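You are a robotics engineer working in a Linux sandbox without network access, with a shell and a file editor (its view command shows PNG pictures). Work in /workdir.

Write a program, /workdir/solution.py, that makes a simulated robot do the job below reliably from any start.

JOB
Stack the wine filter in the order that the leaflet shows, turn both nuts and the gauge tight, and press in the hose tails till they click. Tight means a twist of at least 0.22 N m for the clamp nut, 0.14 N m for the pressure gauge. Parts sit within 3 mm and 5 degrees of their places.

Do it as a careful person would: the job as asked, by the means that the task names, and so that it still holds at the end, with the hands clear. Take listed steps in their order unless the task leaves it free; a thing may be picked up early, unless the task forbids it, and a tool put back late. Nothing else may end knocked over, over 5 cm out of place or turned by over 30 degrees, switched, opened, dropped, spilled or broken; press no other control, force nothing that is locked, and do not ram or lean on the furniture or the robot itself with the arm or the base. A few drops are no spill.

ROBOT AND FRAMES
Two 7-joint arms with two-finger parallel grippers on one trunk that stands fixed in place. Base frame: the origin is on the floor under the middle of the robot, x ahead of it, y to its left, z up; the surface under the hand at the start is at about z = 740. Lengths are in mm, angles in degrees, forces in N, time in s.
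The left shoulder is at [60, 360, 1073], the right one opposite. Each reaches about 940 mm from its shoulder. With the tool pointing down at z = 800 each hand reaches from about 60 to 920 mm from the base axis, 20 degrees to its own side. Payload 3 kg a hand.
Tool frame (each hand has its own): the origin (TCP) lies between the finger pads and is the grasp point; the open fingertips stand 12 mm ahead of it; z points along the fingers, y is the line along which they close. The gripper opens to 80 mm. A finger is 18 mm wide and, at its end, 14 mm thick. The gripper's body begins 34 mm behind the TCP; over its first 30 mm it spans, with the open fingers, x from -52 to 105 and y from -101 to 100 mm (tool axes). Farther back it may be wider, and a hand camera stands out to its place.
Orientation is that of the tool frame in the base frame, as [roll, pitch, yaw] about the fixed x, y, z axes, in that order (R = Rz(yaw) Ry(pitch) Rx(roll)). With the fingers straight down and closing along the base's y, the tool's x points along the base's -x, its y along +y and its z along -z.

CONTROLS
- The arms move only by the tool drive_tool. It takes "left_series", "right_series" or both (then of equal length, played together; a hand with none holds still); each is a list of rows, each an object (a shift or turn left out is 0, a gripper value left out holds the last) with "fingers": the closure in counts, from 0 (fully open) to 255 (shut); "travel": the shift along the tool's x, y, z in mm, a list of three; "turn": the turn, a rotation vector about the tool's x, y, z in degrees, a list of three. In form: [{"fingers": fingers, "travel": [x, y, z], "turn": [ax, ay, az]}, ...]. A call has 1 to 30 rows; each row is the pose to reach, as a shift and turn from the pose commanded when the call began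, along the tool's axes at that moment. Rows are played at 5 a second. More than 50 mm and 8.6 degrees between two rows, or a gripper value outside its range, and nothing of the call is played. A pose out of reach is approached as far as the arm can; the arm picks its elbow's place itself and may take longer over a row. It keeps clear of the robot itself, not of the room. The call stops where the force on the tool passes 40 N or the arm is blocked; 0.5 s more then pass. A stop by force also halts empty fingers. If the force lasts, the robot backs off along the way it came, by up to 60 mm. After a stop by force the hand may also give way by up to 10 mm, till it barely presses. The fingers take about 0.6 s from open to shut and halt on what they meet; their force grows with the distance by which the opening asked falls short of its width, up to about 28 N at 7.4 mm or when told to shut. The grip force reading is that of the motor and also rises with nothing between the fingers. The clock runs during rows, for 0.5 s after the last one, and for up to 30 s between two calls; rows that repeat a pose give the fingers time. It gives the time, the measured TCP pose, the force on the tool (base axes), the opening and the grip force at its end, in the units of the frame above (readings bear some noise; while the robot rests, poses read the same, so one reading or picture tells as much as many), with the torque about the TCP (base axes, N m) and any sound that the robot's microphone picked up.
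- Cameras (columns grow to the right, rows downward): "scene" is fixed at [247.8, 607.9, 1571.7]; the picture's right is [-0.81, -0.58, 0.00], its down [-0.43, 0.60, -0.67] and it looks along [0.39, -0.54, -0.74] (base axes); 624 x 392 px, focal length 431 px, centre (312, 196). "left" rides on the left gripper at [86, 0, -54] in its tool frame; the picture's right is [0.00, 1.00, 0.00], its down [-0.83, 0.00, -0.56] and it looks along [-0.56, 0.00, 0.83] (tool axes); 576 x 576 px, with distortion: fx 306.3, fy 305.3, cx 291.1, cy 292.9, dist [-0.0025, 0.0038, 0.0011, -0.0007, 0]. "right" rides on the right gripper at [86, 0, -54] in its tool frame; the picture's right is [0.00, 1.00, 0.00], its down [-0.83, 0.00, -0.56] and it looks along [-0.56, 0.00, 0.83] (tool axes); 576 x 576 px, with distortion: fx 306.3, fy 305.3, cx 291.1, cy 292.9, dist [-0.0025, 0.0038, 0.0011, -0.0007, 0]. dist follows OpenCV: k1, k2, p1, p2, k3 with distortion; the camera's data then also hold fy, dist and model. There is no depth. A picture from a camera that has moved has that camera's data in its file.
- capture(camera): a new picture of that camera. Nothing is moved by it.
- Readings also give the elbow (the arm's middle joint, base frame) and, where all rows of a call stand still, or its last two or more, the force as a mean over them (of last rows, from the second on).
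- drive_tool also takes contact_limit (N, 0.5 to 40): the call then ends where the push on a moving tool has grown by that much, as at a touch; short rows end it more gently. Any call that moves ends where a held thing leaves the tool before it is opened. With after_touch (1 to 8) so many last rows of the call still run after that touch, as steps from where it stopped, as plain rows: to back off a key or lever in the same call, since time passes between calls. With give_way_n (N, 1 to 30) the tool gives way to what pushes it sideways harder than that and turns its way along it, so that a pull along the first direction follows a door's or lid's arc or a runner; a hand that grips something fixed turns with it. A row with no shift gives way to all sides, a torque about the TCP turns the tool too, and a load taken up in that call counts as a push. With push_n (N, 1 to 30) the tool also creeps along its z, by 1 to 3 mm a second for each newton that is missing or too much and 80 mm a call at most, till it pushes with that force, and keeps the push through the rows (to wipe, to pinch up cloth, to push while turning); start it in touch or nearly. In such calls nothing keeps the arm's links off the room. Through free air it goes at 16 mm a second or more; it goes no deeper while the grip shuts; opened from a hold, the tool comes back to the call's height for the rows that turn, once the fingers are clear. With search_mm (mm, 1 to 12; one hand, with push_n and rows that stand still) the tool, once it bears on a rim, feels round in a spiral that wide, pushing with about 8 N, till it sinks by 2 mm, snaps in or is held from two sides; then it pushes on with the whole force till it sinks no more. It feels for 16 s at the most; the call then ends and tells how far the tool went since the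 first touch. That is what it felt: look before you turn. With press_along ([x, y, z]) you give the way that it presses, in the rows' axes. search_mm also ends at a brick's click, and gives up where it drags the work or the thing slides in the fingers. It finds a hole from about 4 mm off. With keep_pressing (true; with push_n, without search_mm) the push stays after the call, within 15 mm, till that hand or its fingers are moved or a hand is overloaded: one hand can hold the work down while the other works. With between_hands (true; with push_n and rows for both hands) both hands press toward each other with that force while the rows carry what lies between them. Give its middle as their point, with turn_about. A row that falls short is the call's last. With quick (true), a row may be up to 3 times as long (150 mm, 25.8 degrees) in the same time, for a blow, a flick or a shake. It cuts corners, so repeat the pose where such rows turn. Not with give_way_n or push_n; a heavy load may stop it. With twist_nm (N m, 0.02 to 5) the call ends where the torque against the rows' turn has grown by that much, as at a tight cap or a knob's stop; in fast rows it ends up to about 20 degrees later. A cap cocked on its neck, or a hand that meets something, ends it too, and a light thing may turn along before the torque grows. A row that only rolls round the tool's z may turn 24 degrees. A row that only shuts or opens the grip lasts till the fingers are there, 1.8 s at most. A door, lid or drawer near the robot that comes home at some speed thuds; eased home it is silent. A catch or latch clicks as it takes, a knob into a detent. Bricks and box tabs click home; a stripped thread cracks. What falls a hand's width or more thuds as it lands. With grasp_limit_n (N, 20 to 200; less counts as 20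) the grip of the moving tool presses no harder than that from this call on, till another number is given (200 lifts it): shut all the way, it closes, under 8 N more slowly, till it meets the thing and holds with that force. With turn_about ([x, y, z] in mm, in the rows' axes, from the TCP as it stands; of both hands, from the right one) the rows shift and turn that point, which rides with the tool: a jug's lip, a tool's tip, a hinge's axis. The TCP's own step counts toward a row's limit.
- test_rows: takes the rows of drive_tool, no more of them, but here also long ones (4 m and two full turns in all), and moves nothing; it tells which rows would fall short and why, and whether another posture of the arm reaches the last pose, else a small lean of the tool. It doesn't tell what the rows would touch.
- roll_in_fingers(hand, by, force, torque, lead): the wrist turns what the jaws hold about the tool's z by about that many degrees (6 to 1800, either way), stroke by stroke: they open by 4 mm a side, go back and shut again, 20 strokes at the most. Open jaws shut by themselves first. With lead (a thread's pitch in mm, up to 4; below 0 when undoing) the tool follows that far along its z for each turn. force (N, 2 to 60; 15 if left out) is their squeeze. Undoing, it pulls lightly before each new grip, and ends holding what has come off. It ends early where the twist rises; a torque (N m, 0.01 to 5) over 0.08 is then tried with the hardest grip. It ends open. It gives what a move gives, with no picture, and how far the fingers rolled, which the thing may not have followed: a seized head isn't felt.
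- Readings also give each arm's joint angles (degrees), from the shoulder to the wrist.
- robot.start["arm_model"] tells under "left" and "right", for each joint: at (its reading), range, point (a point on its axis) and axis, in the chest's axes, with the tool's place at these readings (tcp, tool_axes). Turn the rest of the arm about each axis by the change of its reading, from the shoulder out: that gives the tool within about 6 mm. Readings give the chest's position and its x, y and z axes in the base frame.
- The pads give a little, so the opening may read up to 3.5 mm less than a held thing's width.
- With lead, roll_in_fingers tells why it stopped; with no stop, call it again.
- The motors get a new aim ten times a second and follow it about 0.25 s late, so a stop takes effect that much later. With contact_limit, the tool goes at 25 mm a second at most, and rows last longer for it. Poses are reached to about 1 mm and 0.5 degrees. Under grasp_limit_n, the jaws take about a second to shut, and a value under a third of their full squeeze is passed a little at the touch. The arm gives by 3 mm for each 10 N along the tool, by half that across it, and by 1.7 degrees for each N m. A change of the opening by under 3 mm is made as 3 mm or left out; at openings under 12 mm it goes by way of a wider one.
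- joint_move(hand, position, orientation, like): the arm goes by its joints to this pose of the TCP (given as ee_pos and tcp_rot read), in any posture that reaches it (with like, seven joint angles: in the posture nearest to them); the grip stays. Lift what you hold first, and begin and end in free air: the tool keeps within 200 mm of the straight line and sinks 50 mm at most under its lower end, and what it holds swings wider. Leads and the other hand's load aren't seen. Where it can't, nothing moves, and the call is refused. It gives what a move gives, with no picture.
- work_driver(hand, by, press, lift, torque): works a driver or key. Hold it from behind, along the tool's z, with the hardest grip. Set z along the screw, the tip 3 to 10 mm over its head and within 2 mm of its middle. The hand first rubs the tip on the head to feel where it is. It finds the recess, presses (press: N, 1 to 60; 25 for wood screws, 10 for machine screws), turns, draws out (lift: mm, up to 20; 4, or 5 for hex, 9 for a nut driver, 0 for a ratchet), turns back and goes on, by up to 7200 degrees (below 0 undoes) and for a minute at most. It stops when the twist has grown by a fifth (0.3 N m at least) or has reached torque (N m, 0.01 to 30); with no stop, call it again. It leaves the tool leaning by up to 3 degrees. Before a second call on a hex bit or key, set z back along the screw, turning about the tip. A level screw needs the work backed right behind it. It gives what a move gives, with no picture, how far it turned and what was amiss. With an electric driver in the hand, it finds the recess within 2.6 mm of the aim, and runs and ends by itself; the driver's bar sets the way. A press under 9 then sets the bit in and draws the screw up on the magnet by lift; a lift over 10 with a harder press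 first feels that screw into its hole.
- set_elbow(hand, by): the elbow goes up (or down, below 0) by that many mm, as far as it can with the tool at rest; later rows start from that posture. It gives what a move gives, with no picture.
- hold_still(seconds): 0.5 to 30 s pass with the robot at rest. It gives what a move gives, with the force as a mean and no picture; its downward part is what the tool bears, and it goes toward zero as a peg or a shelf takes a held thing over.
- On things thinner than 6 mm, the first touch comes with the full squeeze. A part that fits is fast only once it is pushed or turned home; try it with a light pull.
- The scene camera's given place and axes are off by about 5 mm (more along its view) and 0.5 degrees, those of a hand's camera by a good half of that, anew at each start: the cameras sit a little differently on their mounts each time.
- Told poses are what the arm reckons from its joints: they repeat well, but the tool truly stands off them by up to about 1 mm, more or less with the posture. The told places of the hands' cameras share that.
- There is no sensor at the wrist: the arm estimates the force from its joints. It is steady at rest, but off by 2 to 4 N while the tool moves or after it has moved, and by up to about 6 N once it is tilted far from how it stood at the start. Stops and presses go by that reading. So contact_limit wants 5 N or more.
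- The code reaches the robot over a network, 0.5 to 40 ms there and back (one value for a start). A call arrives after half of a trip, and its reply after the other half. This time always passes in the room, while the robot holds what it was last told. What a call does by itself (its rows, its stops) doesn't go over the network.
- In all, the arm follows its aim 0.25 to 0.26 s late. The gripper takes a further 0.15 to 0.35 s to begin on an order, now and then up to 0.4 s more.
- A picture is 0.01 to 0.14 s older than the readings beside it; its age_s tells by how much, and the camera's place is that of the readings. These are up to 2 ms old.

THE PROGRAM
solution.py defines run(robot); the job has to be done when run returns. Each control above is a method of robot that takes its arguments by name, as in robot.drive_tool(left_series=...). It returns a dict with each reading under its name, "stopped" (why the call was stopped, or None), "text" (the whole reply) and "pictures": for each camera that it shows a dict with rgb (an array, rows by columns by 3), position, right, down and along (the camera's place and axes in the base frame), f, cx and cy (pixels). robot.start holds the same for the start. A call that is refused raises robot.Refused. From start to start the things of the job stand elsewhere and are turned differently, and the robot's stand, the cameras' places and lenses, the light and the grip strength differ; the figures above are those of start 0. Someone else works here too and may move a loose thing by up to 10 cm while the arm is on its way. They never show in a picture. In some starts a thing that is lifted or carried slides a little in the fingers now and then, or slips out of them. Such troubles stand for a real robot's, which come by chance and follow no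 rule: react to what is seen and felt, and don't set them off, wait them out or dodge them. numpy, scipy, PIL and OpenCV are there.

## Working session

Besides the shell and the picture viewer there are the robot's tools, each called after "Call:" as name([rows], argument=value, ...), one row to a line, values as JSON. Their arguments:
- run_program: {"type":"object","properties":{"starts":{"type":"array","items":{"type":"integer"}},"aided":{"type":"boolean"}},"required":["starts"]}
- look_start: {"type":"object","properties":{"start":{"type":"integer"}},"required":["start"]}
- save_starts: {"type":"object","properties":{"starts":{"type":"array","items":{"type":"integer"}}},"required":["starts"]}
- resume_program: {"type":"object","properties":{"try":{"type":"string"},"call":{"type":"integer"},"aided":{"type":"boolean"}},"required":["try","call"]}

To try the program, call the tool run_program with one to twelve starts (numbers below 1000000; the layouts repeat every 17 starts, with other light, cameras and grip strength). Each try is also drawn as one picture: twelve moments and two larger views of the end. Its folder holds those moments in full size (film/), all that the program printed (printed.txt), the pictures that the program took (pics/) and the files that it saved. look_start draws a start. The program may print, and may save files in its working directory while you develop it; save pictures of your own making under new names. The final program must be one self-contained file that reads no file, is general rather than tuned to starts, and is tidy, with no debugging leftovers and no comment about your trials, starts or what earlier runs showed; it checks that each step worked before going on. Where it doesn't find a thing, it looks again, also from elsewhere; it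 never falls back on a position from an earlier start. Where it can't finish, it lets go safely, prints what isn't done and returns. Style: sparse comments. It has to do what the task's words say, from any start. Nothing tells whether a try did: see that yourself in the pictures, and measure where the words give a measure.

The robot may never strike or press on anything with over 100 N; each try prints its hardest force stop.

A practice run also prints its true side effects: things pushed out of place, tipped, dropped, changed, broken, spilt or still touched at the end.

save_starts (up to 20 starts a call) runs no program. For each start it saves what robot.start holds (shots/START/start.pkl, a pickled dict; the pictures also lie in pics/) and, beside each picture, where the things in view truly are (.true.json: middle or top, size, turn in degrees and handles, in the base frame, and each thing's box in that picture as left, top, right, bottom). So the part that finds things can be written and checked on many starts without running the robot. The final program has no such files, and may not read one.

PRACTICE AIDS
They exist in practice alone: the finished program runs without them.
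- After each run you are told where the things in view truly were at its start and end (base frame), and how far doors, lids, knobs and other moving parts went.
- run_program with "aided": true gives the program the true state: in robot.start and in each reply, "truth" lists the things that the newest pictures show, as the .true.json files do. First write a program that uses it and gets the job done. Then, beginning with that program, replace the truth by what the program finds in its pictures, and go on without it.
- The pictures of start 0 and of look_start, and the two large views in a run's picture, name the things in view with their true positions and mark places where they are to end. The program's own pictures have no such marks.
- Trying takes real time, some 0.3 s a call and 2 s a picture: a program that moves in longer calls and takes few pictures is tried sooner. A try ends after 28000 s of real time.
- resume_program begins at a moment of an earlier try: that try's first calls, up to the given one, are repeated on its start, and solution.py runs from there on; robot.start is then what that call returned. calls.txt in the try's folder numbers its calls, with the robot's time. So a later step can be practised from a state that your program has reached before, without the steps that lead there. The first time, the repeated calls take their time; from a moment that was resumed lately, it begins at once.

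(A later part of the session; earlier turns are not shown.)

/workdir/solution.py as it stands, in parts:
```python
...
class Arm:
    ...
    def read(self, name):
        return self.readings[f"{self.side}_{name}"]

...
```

```bash
cd /workdir && sed -n 1270,1650p solution.py
```

```text
ANY_YAW = np.arange(0, 360, 7.5)
HANDOVER = np.array([460.0, 0.0, 1030.0])
SLIDES = sorted(lattice((0, -4, 4), [0], (0, 4, 8)), key=norm)


class Load:
    """A part in the fingers: its pose in the tool's frame and its width between the pads."""

    def __init__(self, arm, kind, held, width):
        self.arm, self.kind, self.held, self.width = arm, kind, held, width

    def tool_for(self, tool, T):
        """The tool pose nearest to the given one that brings the part to the pose T."""
        R = aligning((tool @ self.held)[:3, 2], T[:3, 2]) @ tool[:3, :3]
        if self.kind.family == "plate":
            R = turn(UP * wrap(heading(T[:3, 0]) - heading(R @ self.held[:3, 0]), 180)) @ R
        return pose(T[:3, 3] - R @ self.held[:3, 3], R)


class Worker:
    """Gets about, looks round, takes parts up and sets them down."""

    def __init__(self, robot):
        readings = dict(robot.start)
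        self.arms = self.left, self.right = [Arm(robot, side, readings) for side in ("left", "right")]
        self.world, self.load, self.last_seen, self.searches = World(), None, None, []

    def other(self, arm):
        return self.right if arm is self.left else self.left

    def route(self, arm, start, goal):
        """Up, across and down."""
        if apart(start[:3, 3], goal[:3, 3]) < 12 and norm(turn_of(inv(start) @ goal)) < 12:
            return [goal]
        routes, obstacles = [], self.world.obstacles()
        for rise, back in ((0, 0), (0, 70), (70, 0), (70, 70), (0, 150), (70, 150)):
            over = [shifted(T, max(CRUISE + rise - T[2, 3], 0) * UP) for T in (start, goal)]
            poses = arm.sweep(*over)
            way_points = [over[0], *[shifted(poses[len(poses) // 2], (-back, 0, 0))] * (back > 0), over[1], goal]
            passed = [T for a, b in zip(way_points, way_points[1:-1]) for T in arm.sweep(a, b)]
            routes.append((sum(min(crowding(arm, T, 60, obstacles), 100) for T in passed[::2]), way_points))
            if routes[-1][0] < 1:
                break
        return min(routes, key=lambda route: route[0])[1]

    def park(self, arm):
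        if apart(arm.T[:3, 3], arm.rest[:3, 3]) > 30:
            arm.move(*self.route(arm, arm.T, arm.rest))
        if arm.twisted:
            arm.untwist()

    def make_way(self, arm, *goals):
        """Parks the other arm, and gets this one into a posture from which it can follow a way through the goals."""
        self.park(self.other(arm))
        if arm.twisted and not self.load and apart(arm.T[:3, 3], goals[0][:3, 3]) > 100:
            self.park(arm)
        for again in (False, True):
            way_points = [arm.T]
            for goal in goals:
                way_points += self.route(arm, way_points[-1], goal)
            if len(way_points) == 2 or arm.can_reach(*way_points[1:]):
                return True
            if not again:
                self.park(arm)
                arm.untwist()
        arm.shunned += goals
        return False

    def travel(self, arm, goal, opening=None, wait=2):
        if self.make_way(arm, goal):
            arm.move(*self.route(arm, arm.T, goal), opening=opening, wait=wait)
        if not arm.is_at(goal):
            arm.shunned.append(goal)
            raise Setback(f"the {arm.side} arm fell short")

    def viewpoint(self, arm, point, distance, yaw, tilt):
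        """The cost and the pose of a view, with about this yaw and tilt, that has a point well in the picture."""
        options = []
        for more_yaw, more_tilt, farther in lattice(np.arange(-180, 180, 15), (0, -15, -30, 15), (0, 60)):
            R = upright(yaw + more_yaw, tilt + more_tilt)
            T = pose(point - R @ carry(MOUNT, unit(np.array([0, -0.15, 1])) * (distance + farther)), R)
            options.append((arm.strain(T) + arm.distaste(T) + abs(more_yaw) / 6 + abs(more_tilt) / 3 + farther / 8, T))
        obstacles = self.world.obstacles()
        return cheapest(options, lambda T: crowding(arm, shifted(T, -20 * UP), 80, obstacles))

    def look_at(self, point, distance, yaw, tilt):
        options = [(*self.viewpoint(arm, point, distance, yaw, tilt), arm) for arm in self.arms]
        _, T, arm = min(options, key=lambda option: option[0] + apart(option[2].T[:3, 3], point) / 60)
        if T is None:
            raise Setback("there is no place to look from")
        self.travel(arm, T, 80, wait=3)
        return arm.look()

    def survey(self, yaw=0.0, spots=((490, 440), (750, 440), (730, 150), (490, 140))):
        views = []
        for arm in (self.right, self.left):
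            for x, y in spots:
                T = pose((x, y * arm.sign + 30 * (1 + arm.sign), 1060), upright(yaw * arm.sign, 12 * (x < 600)))
                self.park(self.other(arm))
                arm.move(*self.route(arm, arm.T, T), opening=80, wait=2)
                views.append(arm.look())
            spots = spots[::-1]
        return views

    def get_bearings(self):
        world = self.world
        views = self.survey()
        for arm in self.arms:
            arm.camera.balance([view for view in views if view.camera is arm.camera])
        for yaw in (None, -50, 50):
            views += [] if yaw is None else self.survey(yaw)
            for view in views:
                view.classify()
            world.find_leaflet(views)
            if world.find_base(views):
                break
        else:
            raise Setback("the filter's base isn't to be seen")
        for arm in self.arms:
            self.calibrate(arm)
        world.find_tray(views)
        world.observe(views)

    def calibrate(self, arm):
        """Finds how the camera sits on the tool from pictures of the base taken from several sides."""
        views, point, arm.camera.mount = [], carry(self.world.base, (-20, 0, 35)), MOUNT
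        for yaw, tilt in ((90, -20), (45, 15), (0, -35), (-45, 15), (-90, -20)):
            T = self.viewpoint(arm, point, 250, heading(point - arm.shoulder) + yaw * arm.sign, tilt)[1]
            if T is not None and self.make_way(arm, T):
                arm.move(*self.route(arm, arm.T, T), wait=3)
                views.append(arm.look())
        base = flat((*self.world.base[:2, 3], TABLE), heading(self.world.base[:3, 0]))
        rows = [np.c_[np.diag([0.1, 0.1, 3, 0.3, 0.3, 0.3]), np.zeros(6)]]
        for view in views:
            T, met = first_good((measure([view], BASE, shifted(base, d), (5, 5, 4, 0.3, 0.3, 1.5), reaches=(9, 6, 4, 3, 2, 1.5))
                                 for d in sorted(lattice((0, -6, 6), (0, -6, 6), (0, -5, 5)), key=norm)),
                                lambda fit: fit[1][0], 0.6)
            rows.append(met[0] * np.c_[np.eye(3), -view.tool[:3, :3], T[:3, 3] - base[:3, 3]])
        rough = np.linalg.lstsq(np.vstack(rows)[:, :6], np.vstack(rows)[:, 6], rcond=None)[0]
        base, mount = shifted(base, rough[:3] * (1, 1, 0)), shifted(MOUNT, rough[3:])

        def place(x):
            return [inv(nudged(view.tool, x[12 + 6 * i:]) @ nudged(mount, x[6:])) @ nudged(base, x)
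                    for i, view in enumerate(views)]

        spread = (6, 6, 0.3, 0.05, 0.05, 2) + (3, 3, 3, 0.4, 0.4, 0.4) + (0.3, 0.3, 0.3, 0.05, 0.05, 0.05) * len(views)
        x, met = fit_edges([(view, BASE, ()) for view in views], place, spread, (7, 5, 4, 3, 3, 2, 1.5, 1.5, 1.2))
        arm.camera.mount, self.world.base = nudged(mount, x[6:]), nudged(base, x)
        if min(met) < 0.4:
            raise Setback("the views of the filter's base don't agree")

    def refit_base(self, view, blockers):
        """Measures the base again, if the view shows enough of it."""
        world = self.world
        for again in (False, True):
            start, camera = flat(world.base[:3, 3], heading(world.base[:3, 0])), inv(view.T)
            sight = (view, BASE, world.filter_parts()[1:] + blockers)
            in_sight = view.visible_edges(BASE, start, sight[2])[:, 6].sum()
            if in_sight < 50:
                return
            x, met = fit_edges([sight], lambda x: [camera @ nudged(start, x)], (2, 2, 0.6, 0.12, 0.12, 0.7),
                               (7, 5, 3, 2, 1.5, 1.5))
            if met[0] > 0.4:
                world.base = nudged(start, x)
                return
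            view.classify()
            if again or not world.find_base([view]):
                raise Setback("the filter's base isn't where it was")

    def take_in(self, views):
        for view in views:
            self.world.prepare(view)
        self.world.find_tray(views)
        self.world.observe(views)

    def look_round(self, near, yaws=(-50, 50)):
        point = np.r_[np.clip(near[:2], (300, -650), (820, 650)), TABLE]
        return [self.look_at(point, 330, yaw, 15) for yaw in yaws]

    def renew_searches(self):
        self.searches = 2 * [self.survey, lambda: self.look_round(self.world.base[:3, 3], (-110, 0, 110)),
                             lambda: self.survey(-50), lambda: self.survey(50),
                             lambda: self.survey(0, ((330, 130), (300, 420), (420, 720), (680, 700)))]

    def seek(self, kind):
        """Looks for a part near where it was last, and then all over the table."""
        while not any(thing.kind is kind for thing in self.world.loose):
            near, self.last_seen = self.last_seen, None
            if near is None and not self.searches:
                raise Impasse(f"the {kind.name} is nowhere to be seen")
            self.take_in(self.searches.pop(0)() if near is None else self.look_round(near))

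    def size_up(self, thing, views):
        """A loose part as two views show it, laid flat on what is under it if it's nearly so; None if it's gone."""
        kind = thing.kind
        blockers = [(shape, T) for shape, T in self.world.obstacles()
                    if shape is not TRAY and apart(T[:3, 3], thing.middle) < 200]
        fits = [measure(views, kind.shape, T, (3, 3, 3, 6, 6, 5), blockers, (7, 5, 3, 2, 1.5, 1.5))
                for T in [thing.T] + [kind.end_for_end(thing.T)] * (kind.family == "plate")]
        T, met = max(fits, key=lambda fit: views[-1].support(kind.shape, fit[0], fit[1][-1])
                     - 999 * (carry(fit[0], kind.shape.points)[:, 2].min() < TABLE - 6))
        level = self.world.settled(kind, T, 5)
        if level is not T:
            T, met = measure(views, kind.shape, level, (2, 2, 0.25, 0.15, 0.15, 3), blockers, (4, 3, 2, 1.5))
        return Thing(kind, T, 0.7) if met[-1] > 0.35 else None

    def take(self, grip):
        """Looks at a part once more, and grips, rolls or drags it."""
        world, arm, kind, away = self.world, grip.arm, grip.thing.kind, grip.away
        self.travel(arm, shifted(grip.T, STAND_OFF * away), grip.opening)
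        view = arm.look()
        world.observe([view])
        thing = min(world.loose + [Thing(kind, pose())],
                    key=lambda t: apart(t.middle, grip.thing.middle) + 99 * (t.kind is not kind))
        if kind.family in ("spacer", "plate") and thing.T[:3, 2] @ grip.thing.T[:3, 2] < 0:
            thing.T = kind.end_for_end(thing.T)
        if (apart(thing.middle, grip.thing.middle) > 12 or between(thing.T[:3, 2], grip.thing.T[:3, 2]) > 30
                or thing.propped > grip.thing.propped):
            raise Setback(f"the {kind.name} doesn't lie as expected")
        grip.aim(thing)
        if crowding(arm, grip.T, grip.opening - 4, world.obstacles(thing)) == np.inf:
            raise Setback(f"something is in the way of the {kind.name}")
        world.loose.remove(thing)
        arm.way_out = arm.T
        arm.move(shifted(grip.T, 42 * away), opening=grip.opening, wait=2)
        if grip.shove is None:
            self.close_on(grip, self.straddle(grip, thing, view))
        else:
            if grip.width:
                self.straddle(grip, thing, view)
                arm.drive(arm.path(shifted(arm.T, grip.shove)), contact_limit=8)
            elif arm.lower(arm.lowest - TABLE - 2, 7, slow_last=99, up=away):
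                arm.drive([shifted(arm.T, u * grip.shove) for u in np.linspace(0, 1, 16)], push_n=7)
            arm.way_out = shifted(arm.T, STAND_OFF * away)
        if away is not UP or not self.load:
            arm.move(arm.way_out, wait=2)
        arm.way_out = None
        if not self.load:
            self.take_in([arm.look()])

    def straddle(self, grip, thing, view):
        """Measures a part from close by and lowers the open fingers round it; returns it as measured."""
        arm, kind, away = grip.arm, thing.kind, grip.away
        thing = self.size_up(thing, [view, arm.look()])
        if thing is None:
            raise Setback(f"the {kind.name} has moved")
        if thing.overturned != grip.thing.overturned:
            self.world.loose.append(thing)
            raise Setback(f"the {kind.name} lies the other way up")
        grip.aim(thing)

        def depth():
            return (arm.T[:3, 3] - grip.T[:3, 3]) @ away

        arm.move(shifted(grip.T, 24 * away), wait=1)
        if grip.gap < 7 or kind.family == "disc":
            arm.shift(0.7 * (grip.T[:3, 3] - arm.T[:3, 3]) + 0.5 * depth() * away, wait=1)
        if arm.lower(depth(), 8, slow_last=3, up=away) and depth() > 2.5:
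            arm.shunned.append(grip.T)
            raise Setback(f"the fingers met something over the {kind.name}")
        return thing

    def close_on(self, grip, thing):
        arm, kind = grip.arm, thing.kind
        held = grip.held(arm.T, thing.T)
        if grip.skew or grip.aside:
            arm.grip(grip.width, slowly=True)
        arm.grip(grip.width - 4 if kind.family == "disc" else 0)
        slack = 1.8 if kind.family == "disc" else 3.5
        if not -slack < arm.opening - grip.width + 1 < slack + abs(grip.skew) / 6:
            arm.grip(grip.opening)
            arm.shunned.append(grip.T)
            raise Setback(f"the fingers missed the {kind.name}")
        self.load = Load(arm, kind, held, grip.width)
        self.renew_searches()

    def check_load(self, view):
        """Measures the part in the fingers, where it may have slid or turned; false if it isn't seen there."""
        load, kind = self.load, self.load.kind

        def fit(held, spread=(2, 0.4, 1.2, 0.7, 2.5, 2.5), reaches=(8, 6, 4, 3, 2, 1.5)):
            T, met = measure([view], kind.shape, view.tool @ held, spread, (), reaches, view.tool)
            return met[0], inv(view.tool) @ T

        met, held = fit(load.held, (1, 0.4, 0.8, 0.5, 1.2, 1.5), (4, 3, 2, 1.5))
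        if met < 0.7:
            turns = [(0, 0, 0)] + [(0, 0, yaw) for yaw in (-5, 5)] * (kind.family == "plate")
            turns += [(0, tip, 0) for tip in (-9, 9, -18, 18)] * int(met < 0.4)
            starts = [nudged(load.held, np.r_[slide, twist], np.zeros(3)) for twist in turns for slide in SLIDES]
            moved = first_good(map(fit, starts), lambda fit: fit[0], 0.72)
            met, held = moved if moved[0] > met + 0.09 else (met, held)
        if met < (0.18 if kind.name == "white disc" else 0.3):
            return False
        load.held = held
        return True

    def let_go(self):
        load, self.load = self.load, None
        load.arm.grip(load.width + 8)

    def stopovers(self, kind):
        """Slopes and poses in which to let a part go at the freest spot in front of the robot. One that is to be
        turned over may be let go past its balance, and tips the rest of the way."""
        spots = lattice(np.arange(400, 601, 40), np.arange(-360, 361, 40), [TABLE])
        spot = max(spots, key=lambda p: min(self.world.room(p), 110) - 0.12 * apart(p, (480, 0)))
        slopes = kind.rests + [99, 108] * (180 in kind.rests)
        return [(slope, kind.resting(spot, slope, yaw)) for slope in slopes for yaw in kind.yaws(slope, 45, 30)]

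    def table_goal(self, kind, T):
        return Goal(T, 30, (0, 180) if kind.family == "plate" else ANY_YAW, 62, self.world.obstacles())

    def set_down(self, tool, T):
        """Lays the part that is held on the table."""
        load, arm = self.load, self.load.arm
        self.travel(arm, shifted(tool, 35 * UP), wait=3)
        if self.check_load(arm.look()):
            over = shifted(load.tool_for(tool, T), 12 * UP)
            if tip_height(over, load.width) > TABLE + 6 and crowding(arm, over, load.width, self.world.obstacles()) < np.inf:
                tool = shifted(over, -12 * UP)
                arm.move(over, wait=1)
        arm.lower(min(arm.T[2, 3] - tool[2, 3] + 3, arm.lowest - TABLE - 1.5), 7, slow_last=15)
        self.let_go()
        self.world.loose.append(Thing(load.kind, self.world.settled(load.kind, T), 0.5))
        arm.shift(50 * UP)

    def put_aside(self):
        load = self.load
        self.park(self.other(load.arm))
        if load.arm.twisted:
            self.park(load.arm)
        options = [(abs(slope - load.kind.rests[0]) / 2,
                    *self.table_goal(load.kind, T).placing(load.arm, load.held, load.width), T)
                   for slope, T in self.stopovers(load.kind)]
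        *_, tool, T = min(options, key=lambda option: sum(option[:2]))
        if tool is None:
            tool = min((pose(T[:3, 3], upright(yaw)) for yaw in ANY_YAW), key=load.arm.strain)
            tool[2, 3] += TABLE - carry(tool @ load.held, load.kind.shape.points)[:, 2].min()
            T = tool @ load.held
        self.set_down(tool, T)

    def hand_over(self, taker, tool, width):
        """Passes the part that is held to the other hand, which comes in along its fingers."""
        load, giver = self.load, self.load.arm
        taker.way_out = shifted(tool, -60 * tool[:3, 2])
        taker.move(taker.way_out, tool, opening=width + 20, wait=2)
        taker.grip(0)
        if abs(taker.opening - width + 1) > 3.5:
            taker.grip(width + 20)
            raise Setback(f"the {taker.side} hand missed the {load.kind.name}")
        taker.way_out, self.load = None, Load(taker, load.kind, inv(taker.T) @ giver.T @ load.held, width)
        giver.grip(load.width + 20)
        giver.shift(-60 * giver.T[:3, 2])

    def turn_over(self):
        """Holds a plate on end for the other hand, which takes its tip and swings it round; then lays it down."""
        load, arm, helper, kind = self.load, self.load.arm, self.other(self.load.arm), self.load.kind
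        self.travel(arm, pose(HANDOVER, upright(-90 * arm.sign, -90)), wait=3)
        if not self.check_load(arm.look()):
            raise Setback(f"the {kind.name} isn't in the fingers as it should be")
        length = (arm.T @ load.held)[:3, 0]
        waist = pose(HANDOVER, aligning(length * np.sign(length[2]), UP) @ arm.T[:3, :3])
        arm.move(waist, wait=2)
        T = arm.T @ load.held
        tips = [pose(carry(T, kind.core * UP) + 55 * UP, upright(heading(T[:3, 2]) + side)) for side in (-90, 90)]
        helper.shift((tips[0][2, 3] + 60 - helper.T[2, 3]) * UP)
        self.hand_over(helper, tips[0], 2 * kind.core)
        helper.move(tips[1], wait=2)
        self.hand_over(arm, waist, kind.width)
        self.put_aside()


# ---------------------------------------------------------------- the job

LEAFLET_ORDER = ("white disc", "blue plate", "white disc", "yellow plate", "black disc", "blue plate", "brown disc",
                 "yellow plate", "brown disc", "head plate", "spacer", "spacer", "nut", "nut", "gauge", "red tail", "green tail")
TWISTS, THREAD_PITCH = {"nut": 0.32, "gauge": 0.24}, 1.3
SECOND_GUESSES = ((0, 0, 0), (0, 0, 0), (0.9, 0, 0), (-0.9, 0, 0), (0, 0.9, 0), (0, -0.9, 0))


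class Seat:
```

```bash
cd /workdir && sed -n 1650,2030p solution.py
```

```text
class Seat:
    """The next part's place in the base's frame, and the heights over that at which it first meets the filter and
    to which a light push brings it."""

    def __init__(self, world, kind):
        level, family = world.level(), kind.family
        head, rod = level - PITCH, ROD_SPAN * (-1) ** world.count(family)
        place, mouth, self.rest = {
            "disc": ((0, 0, level - RECESS), level + 7, 0.0),
            "plate": ((0, 0, level), ROD_TOP, 0.0),
            "spacer": ((0, rod, head + HEAD), ROD_TOP, 0.0),
            "nut": ((0, rod, head + HEAD + SPACER), ROD_TOP, 7.7),
            "gauge": ((0, 0, head + BOSS - 7.9), head + BOSS, 4.2),
            "tail": ((*PORTS.get(kind.name, (0, 0)), PORT_TOP - SPIGOT), PORT_TOP, 5.0)}[family]
        self.T, self.lead_in = flat(place, 90), mouth - place[2]
        self.handled = self.released = self.made_fast = False
        self.twists_left, self.tried = 12, []

    def tries_at(self, thing):
        return sum(apart(spot, thing.middle) < 15 for spot in self.tried)


class Job(Worker):
    def __init__(self, robot):
        super().__init__(robot)
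        self.kind = self.seat = None
        self.outlooks = itertools.cycle((0, 60, -60, 30, -30))

    def goal(self):
        family, seat = self.kind.family, self.seat
        yaws, slant = ((0, 180), 21) if family == "plate" else (ANY_YAW, 11 if family == "disc" else 62)
        rest = {"disc": 11.5, "tail": 2.0}.get(family, seat.rest)
        obstacles = [(shape, T) for shape, T in self.world.obstacles()
                     if shape is not self.kind.shape or apart(T[:3, 3], self.world.base[:3, 3]) > 80]
        return Goal(shifted(self.world.base @ seat.T, rest * UP), seat.lead_in - rest + 14, yaws, slant, obstacles)

    def plan(self, things):
        """The best grip, the tool's pose at its goal, and the stopover if the part has to go by way of the table."""
        world, kind, goal = self.world, self.kind, self.goal()
        choices = [grip for thing in things for grip in grips(world, self.arms, thing, world.obstacles(thing))]
        best = (*goal.plan(choices), None)
        if best[0] > 45:
            choices += [grip for thing in things for grip in grips(world, self.arms, thing, world.obstacles(thing), rough=True)]
            obstacles = [(shape, T) for shape, T in world.obstacles() if shape is not kind.shape]
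            options = [(goal.plan(grips(world, self.arms, Thing(kind, world.settled(kind, T)), obstacles), 150)[0]
                        + (10 if slope in kind.rests else 20 + abs(slope - 90)), T) for slope, T in self.stopovers(kind)]
            for second, T in sorted(options, key=lambda option: option[0]):
                first, grip, tool = self.table_goal(kind, T).plan(choices, best[0] - second)
                if grip:
                    best = (first + second, grip, tool, T)
            first, grip = easiest([grip for grip in choices if grip.thing.overturned], best[0] - 50)
            if grip:
                best = (first + 50, grip, grip.T, None)
        if kind.flat and best[1] and (best[1].thing.propped or self.seat.tries_at(best[1].thing) % 3 == 2):
            best = (best[0] + 300, *best[1:])
        if best[0] > 100:
            options = [self.plan_drag(thing) for thing in things if kind.flat and apart(thing.middle, world.base[:3, 3]) > 40]
            options += [self.plan_shove(thing, side)
                        for thing in things if thing.points and not kind.flat for side in (-90, 90)]
            best = min([best] + options, key=lambda option: option[0])
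        return best[1:]

    def plan_shove(self, thing, side):
        world, shove = self.world, 55 * way(thing.heading + side)
        moved, obstacles = Thing(thing.kind, shifted(thing.T, shove)), world.obstacles(thing)
        if min(shape.distance(carry(inv(T) @ moved.T, thing.kind.shape.points) + 3 * UP).min() for shape, T in obstacles) < 1:
            return (np.inf,)
        first, grip = easiest(shoves(world, self.arms, thing, obstacles, shove))
        second = easiest([grip for rough in (False, True) for grip in grips(world, self.arms, moved, obstacles, rough)], 100)[0]
        return 30 + first + second + apart(moved.middle, (480, 0)) / 20, grip, grip and shifted(grip.T, shove), None

    def plan_drag(self, thing):
        """Draws a flat part away from its neighbours; one that stands on edge is tipped onto its back."""
        world, obstacles = self.world, self.world.obstacles(thing)
        points = carry(world.settled(thing.kind, thing.T), thing.kind.shape.points) + 3 * UP
        near = [(shape, inv(T)) for shape, T in obstacles if apart(carry(T, shape.middle), thing.middle) < shape.radius + 180]

        def hindrance(shove):
            gaps = [shape.distance(carry(T, points + u * shove)) for shape, T in near for u in (0.2, 0.5, 1)]
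            cramped = sum(20 * np.exp((45 - shape.distance(carry(T, [thing.middle + shove]))[0]) / 12) for shape, T in near)
            return (sum(8 * np.exp(-gap.min() / 10) + 150 * (gap < 0).mean() for gap in gaps) + min(cramped, 100)
                    + apart(thing.middle + shove, (480, 0)) / 20)

        ways = [heading(-thing.T[:3, 2])] if 70 < thing.slope < 110 else range(0, 360, 15)
        options = sorted(((hindrance(length * way(angle)), length * way(angle)) for angle in ways for length in (50, 90)),
                         key=lambda option: option[0])
        options = [(*easiest(drags(self.arms, thing, obstacles, shove)), cost - options[0][0]) for cost, shove in options[:6]]
        cost, grip, _ = min(options, key=lambda option: option[0] + option[2])
        return 140 + cost, grip, grip and shifted(grip.T, grip.shove), None

    def fetch(self):
        """Takes up the next part; returns the tool's pose at its goal."""
        world, kind = self.world, self.kind
        for _ in range(5):
            self.seek(kind)
            things = [thing for thing in world.loose if thing.kind is kind]
            things = [thing for thing in things if apart(thing.middle, world.base[:3, 3]) < 80] or things
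            grip, tool, stopover = self.plan(things)
            self.last_seen = (grip.thing if grip else things[0]).middle
            if grip is None:
                world.loose = [thing for thing in world.loose if thing not in things]
                raise Setback(f"there is no way to get at the {kind.name}")
            if self.make_way(grip.arm, grip.T, shifted(tool, 30 * UP)):
                self.seat.tried.append(grip.thing.middle)
                self.take(grip)
            if self.load:
                self.seat.handled, self.seat.released, self.seat.tried = True, False, []
                if grip.thing.overturned:
                    self.turn_over()
                elif stopover is None:
                    return tool
                else:
                    self.set_down(tool, stopover)
        raise Setback(f"the arms can't reach the {kind.name}")

    def aim(self, tool):
        """Measures the part in the fingers and the base in one picture; returns the tool's pose at the seat."""
        world, load = self.world, self.load
        view, before = load.arm.look(), world.base
        if not self.check_load(view):
            raise Setback(f"the {load.kind.name} isn't in the fingers as it should be")
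        self.refit_base(view, [(load.kind.shape, view.tool @ load.held)])
        tool = load.tool_for(world.base @ inv(before) @ tool, world.base @ self.seat.T)
        goal = self.goal()
        if crowding(load.arm, shifted(load.tool_for(tool, goal.T), 2.5 * UP), load.width, world.obstacles()) == np.inf:
            tool = goal.placing(load.arm, load.held, load.width)[1]
            if tool is None:
                raise Setback(f"the {load.kind.name} can't be put on in this grip")
        return load.tool_for(tool, world.base @ self.seat.T)

    def insert(self, tool):
        """Lowers the part that is held onto the filter; returns the tool's pose at the seat."""
        load, seat = self.load, self.seat
        arm, family = load.arm, load.kind.family

        def height():
            return arm.T[2, 3] - tool[2, 3]

        self.travel(arm, shifted(tool, (CRUISE - tool[2, 3]) * UP))
        tool = self.aim(tool)
        for guess in SECOND_GUESSES:
            for _ in range(3):
                self.travel(arm, shifted(tool, (seat.lead_in + 14) * UP), wait=3)
                tool = self.aim(tool)
                if norm(turn_of(inv(tool) @ arm.T)) < 6 and apart(tool[:3, 3], arm.T[:3, 3]) < 8:
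                    break
            arm.home_in(shifted(tool, (seat.lead_in + 2) * UP + guess), load.held[:3, 3])
            if family == "disc":
                self.skim(arm)
                return tool
            arm.lower(height() - seat.rest + 2.5, 7, slow_first=height() - seat.lead_in + 3)
            if family != "plate" and height() > seat.lead_in - 2.5:
                arm.drive([arm.T] * 2, push_n=8, search_mm=2.5, press_along=(-arm.T[2, :3]).tolist())
            if height() > seat.rest + 2:
                arm.lower(height() - seat.rest + 2.5, 13, slow_first=5)
            if height() < max(seat.rest + 2.5, seat.lead_in - 7):
                return tool
        raise Setback(f"the {load.kind.name} won't go on")

    def press(self, arm, depth):
        """Pushes down, harder and harder, till a click is heard."""
        floor = arm.T[2, 3] - depth
        for limit in (22, 28, 33):
            if "snap" not in arm.heard and "click" not in arm.heard:
                arm.lower(arm.T[2, 3] - floor + limit / 5, limit, slow_last=99)
        return "snap" in arm.heard or "click" in arm.heard

    def skim(self, arm):
        """Brings the fingertips down to just over the stack."""
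        if arm.lower(arm.lowest - TABLE - self.world.level() - 2.4, 7):
            arm.shift(1.5 * UP)

    def sweep_in(self, arm):
        """Narrows the fingertips just over the plate, which sweeps in a disc that hangs on the rim of the recess;
        false if they meet the disc from both sides."""
        arm.grip(self.kind.width - 4)
        clear = arm.opening < self.kind.width - 2.7
        arm.grip(self.kind.width + 8)
        return clear

    def put_on(self):
        """Fetches the next part and lets it go on its seat; returns the arm."""
        tool = self.fetch()
        arm, seat, family = self.load.arm, self.seat, self.kind.family
        arm.heard = ""
        tool = self.insert(tool)
        seat.made_fast = self.press(arm, arm.T[2, 3] - tool[2, 3]) if family == "tail" else family in ("plate", "spacer")
        self.let_go()
        seat.released = True
        if family == "disc":
            seat.made_fast = self.sweep_in(arm)
        arm.move(shifted(arm.T, max(TABLE + ROD_TOP + 35 - arm.T[2, 3], 50) * UP), wait=3)
        return arm

    def inspect(self, view):
        """The next part's pose over its seat, if the view shows it there."""
        world, kind, seat = self.world, self.kind, self.seat
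        self.refit_base(view, [(kind.shape, world.base @ seat.T)])
        view.classify()
        place, parts, fits = world.base @ seat.T, world.filter_parts(), []
        for z in (0, seat.rest, *np.arange(seat.rest + 4, seat.lead_in, 4)):
            T, met = measure([view], kind.shape, shifted(place, z * UP), (0.7, 0.7, 2, 2, 2, 1),
                             [(RODS, world.base)] + parts[1:])
            fits.append((met[0] * min(view.likeness(kind, T, spill_weight=0)[0][0] / 0.5, 1), len(fits), T))
            if len(fits) > 1 and max(fits)[0] > 0.5:
                break
        met, _, T = max(fits)
        through = view.shows_through(kind.shape, T, parts)
        if kind.family == "disc":
            return np.eye(4) if met > 0.3 and through < 0.4 else None
        return inv(place) @ T if met > (0.22 if seat.released else 0.35) + through / 4 else None

    def find_on_seat(self, arm=None):
        """Looks from several sides, if need be, till the next part is seen where it should be by now."""
        seat, sightings = self.seat, []
        for number in range(3 if seat.released else 2):
            if number == 0 and arm and between(arm.T[:3, 2], -UP) < 25:
                view = arm.look()
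            else:
                view = self.look_at((self.world.base @ seat.T)[:3, 3], 190, next(self.outlooks), -10)
            found = self.inspect(view)
            sightings += [] if found is None else [found]
            if found is not None and self.is_down(found, 0 if seat.made_fast else seat.rest):
                return found
        return min(sightings, key=lambda T: T[2, 3], default=None)

    @staticmethod
    def is_down(found, height=0.0):
        return apart(found[:3, 3], (0, 0)) < 2.5 and found[2, 3] < height + 2.2 and between(found[:3, 2], UP) < 4

    def over_seat(self, height, opening, unlike=None):
        """Brings the handier hand, upright, over the seat; if asked, turned well away from a given yaw."""
        point, obstacles = carry(self.world.base @ self.seat.T, (0, 0, height)), self.world.obstacles()
        yaws = [yaw for yaw in ANY_YAW if unlike is None or abs(wrap(yaw - unlike, 180)) > 50]
        options = [(arm.strain(T) + arm.distaste(T) + 2 * T[0, 0] + apart(arm.T[:3, 3], point) / 150, (arm, T))
                   for arm in self.arms for T in (pose(point, upright(yaw)) for yaw in yaws)]
        best = cheapest(options, lambda item: crowding(*item, opening, obstacles))[1]
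        if best is None:
            raise Setback(f"no hand can get over the {self.kind.name}")
        arm, T = best
        self.travel(arm, shifted(T, 45 * UP), opening, wait=3)
        self.refit_base(arm.look(), [(self.kind.shape, self.world.base @ self.seat.T)])
        return arm

    def centre_on(self, arm, height):
        arm.home_in(pose(carry(self.world.base @ self.seat.T, (0, 0, height)), upright(lean_and_yaw(arm.T)[1])))

    def seat_disc(self):
        yaw = None
        for _ in range(3):
            arm = self.over_seat(RECESS + 15, 66, yaw)
            self.centre_on(arm, RECESS + 19)
            self.skim(arm)
            clear, yaw = self.sweep_in(arm), lean_and_yaw(arm.T)[1]
            arm.move(shifted(arm.T, 45 * UP), wait=3)
            if clear:
                break
        return arm, clear

    def seat_tail(self, height):
        """Pushes on the tail's top with the shut fingers. One that is down already doesn't click again."""
        top = self.kind.shape.hi[2] + 12
        arm = self.over_seat(top, 0)
        self.centre_on(arm, top + height + 3)
        arm.heard = ""
        clicked = self.press(arm, height + 3)
        arm.shift(50 * UP)
        return None, clicked or height < 1.5

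    def screw(self, height):
        """Turns a nut or the gauge down till the twist has been reached twice running, or three times if the
        fingers slip in between. One that binds too high up is backed off and begun again."""
        kind, seat = self.kind, self.seat
        arm, start = self.over_seat(kind.grip + height, kind.width + 16), height
        stops, tight = [False], False
        while not tight and seat.twists_left:
            seat.twists_left -= 1
            self.centre_on(arm, kind.grip + np.clip(height, 0.5, seat.rest + 2))
            by = 150 if stops[-1] else 1440
            if stops[-1] and height > 3:
                by = -90 - 360 * (start - height) / THREAD_PITCH
            reply = arm.call("roll_in_fingers", hand=arm.side, by=by, lead=np.sign(by) * THREAD_PITCH,
                             **({"torque": TWISTS[kind.family]} if by > 0 else {}))
            height = start if by < 0 else height - THREAD_PITCH * reply["fingers rolled"] / 360
            stops = stops + ["rose to the torque" in (reply["stopped"] or "")] if by > 0 else [False]
            tight = all(stops[-2:]) or sum(stops) > 2
            if arm.opening < kind.width + 4:
                arm.grip(kind.width + 16)
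        arm.move(shifted(arm.T, 45 * UP), wait=3)
        if not tight:
            raise Impasse(f"the {kind.name} doesn't come tight")
        return arm, True

    def fit(self):
        """One try at putting the next part on and making it fast."""
        world, kind, seat = self.world, self.kind, self.seat
        family = kind.family
        found = self.find_on_seat() if seat.handled else None
        if found is None:
            found = self.find_on_seat(self.put_on())
        if found is None:
            raise Setback(f"the {kind.name} isn't on the filter")
        world.loose = [thing for thing in world.loose if apart(thing.middle, (world.base @ seat.T)[:3, 3]) > 12]
        if not seat.made_fast and self.is_down(found, seat.rest + 2):
            height = max(found[2, 3], 0)
            arm, seat.made_fast = (self.screw(height) if family in TWISTS else self.seat_tail(height) if family == "tail"
                                   else self.seat_disc() if family == "disc" else (None, True))
            if not seat.made_fast:
                raise Setback(f"the {kind.name} doesn't go home")
            seat.released, found = True, self.find_on_seat(arm)
        if found is None or not self.is_down(found):
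            seat.made_fast = False
            if found is not None and not (family in TWISTS and self.is_down(found, seat.rest + 2)):
                seat.handled = False
                world.loose.append(Thing(kind, world.base @ seat.T @ found, 0.9))
            raise Setback(f"the {kind.name} isn't down in its place")
        world.built.append(Thing(kind, seat.T))

    def free_hands(self):
        """Lifts the hands clear, lays aside what is held, and looks for what has slipped out."""
        for arm in self.arms:
            if arm.way_out is not None:
                poses, arm.way_out = arm.path(arm.way_out), None
                arm.drive(poses)
            if arm.T[2, 3] < CRUISE - 10:
                arm.drive(arm.path(shifted(arm.T, (CRUISE - arm.T[2, 3]) * UP)))
        if self.load and self.load.arm.opening < self.load.width - 3:
            self.last_seen, self.load = self.load.arm.T[:3, 3], None
            self.take_in(self.look_round(self.last_seen))
        if self.load:
            self.put_aside()

    def persist(self, step, tries):
        for _ in range(tries):
            try:
                self.free_hands()
                return step()
            except Setback as setback:
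                print(f"Setback: {setback}.")
        raise Impasse("there were too many setbacks")

    def turn_to(self, kind):
        self.kind, self.seat, self.last_seen = kind, Seat(self.world, kind), None
        self.left.shunned, self.right.shunned = [], []
        self.renew_searches()

    def assemble(self):
        self.persist(self.get_bearings, 3)
        for name in LEAFLET_ORDER:
            self.turn_to(KINDS[name])
            self.persist(self.fit, 12)
            if name == "nut" and self.world.count("nut") == 2:
                # The second nut squeezes the stack, which may ease the first.
                self.turn_to(self.kind)
                self.persist(lambda: self.screw(0.0), 3)


def run(robot):
    job = Job(robot)
    try:
        job.assemble()
    except Exception as reason:
        print(f"Giving up: {reason}.")
    try:
        job.persist(lambda: [job.park(arm) for arm in job.arms], 3)
    except Impasse:
        print("The hands couldn't be parked.")
    undone = LEAFLET_ORDER[len(job.world.built):]
    print("Not done: " + ", ".join(undone) if undone else "The filter is assembled.")
```

```bash
cd /workdir && cp solution.py final_0412.py && md5sum solution.py && python -c "import ast;ast.parse(open('solution.py').read())" && grep -n -i "open(\|pickle\|truth\|\.true\|imwrite\|#D\|#F" solution.py | head
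```

```text
390928fcbeb2f0481a3b660fa0fcb372  solution.py
```

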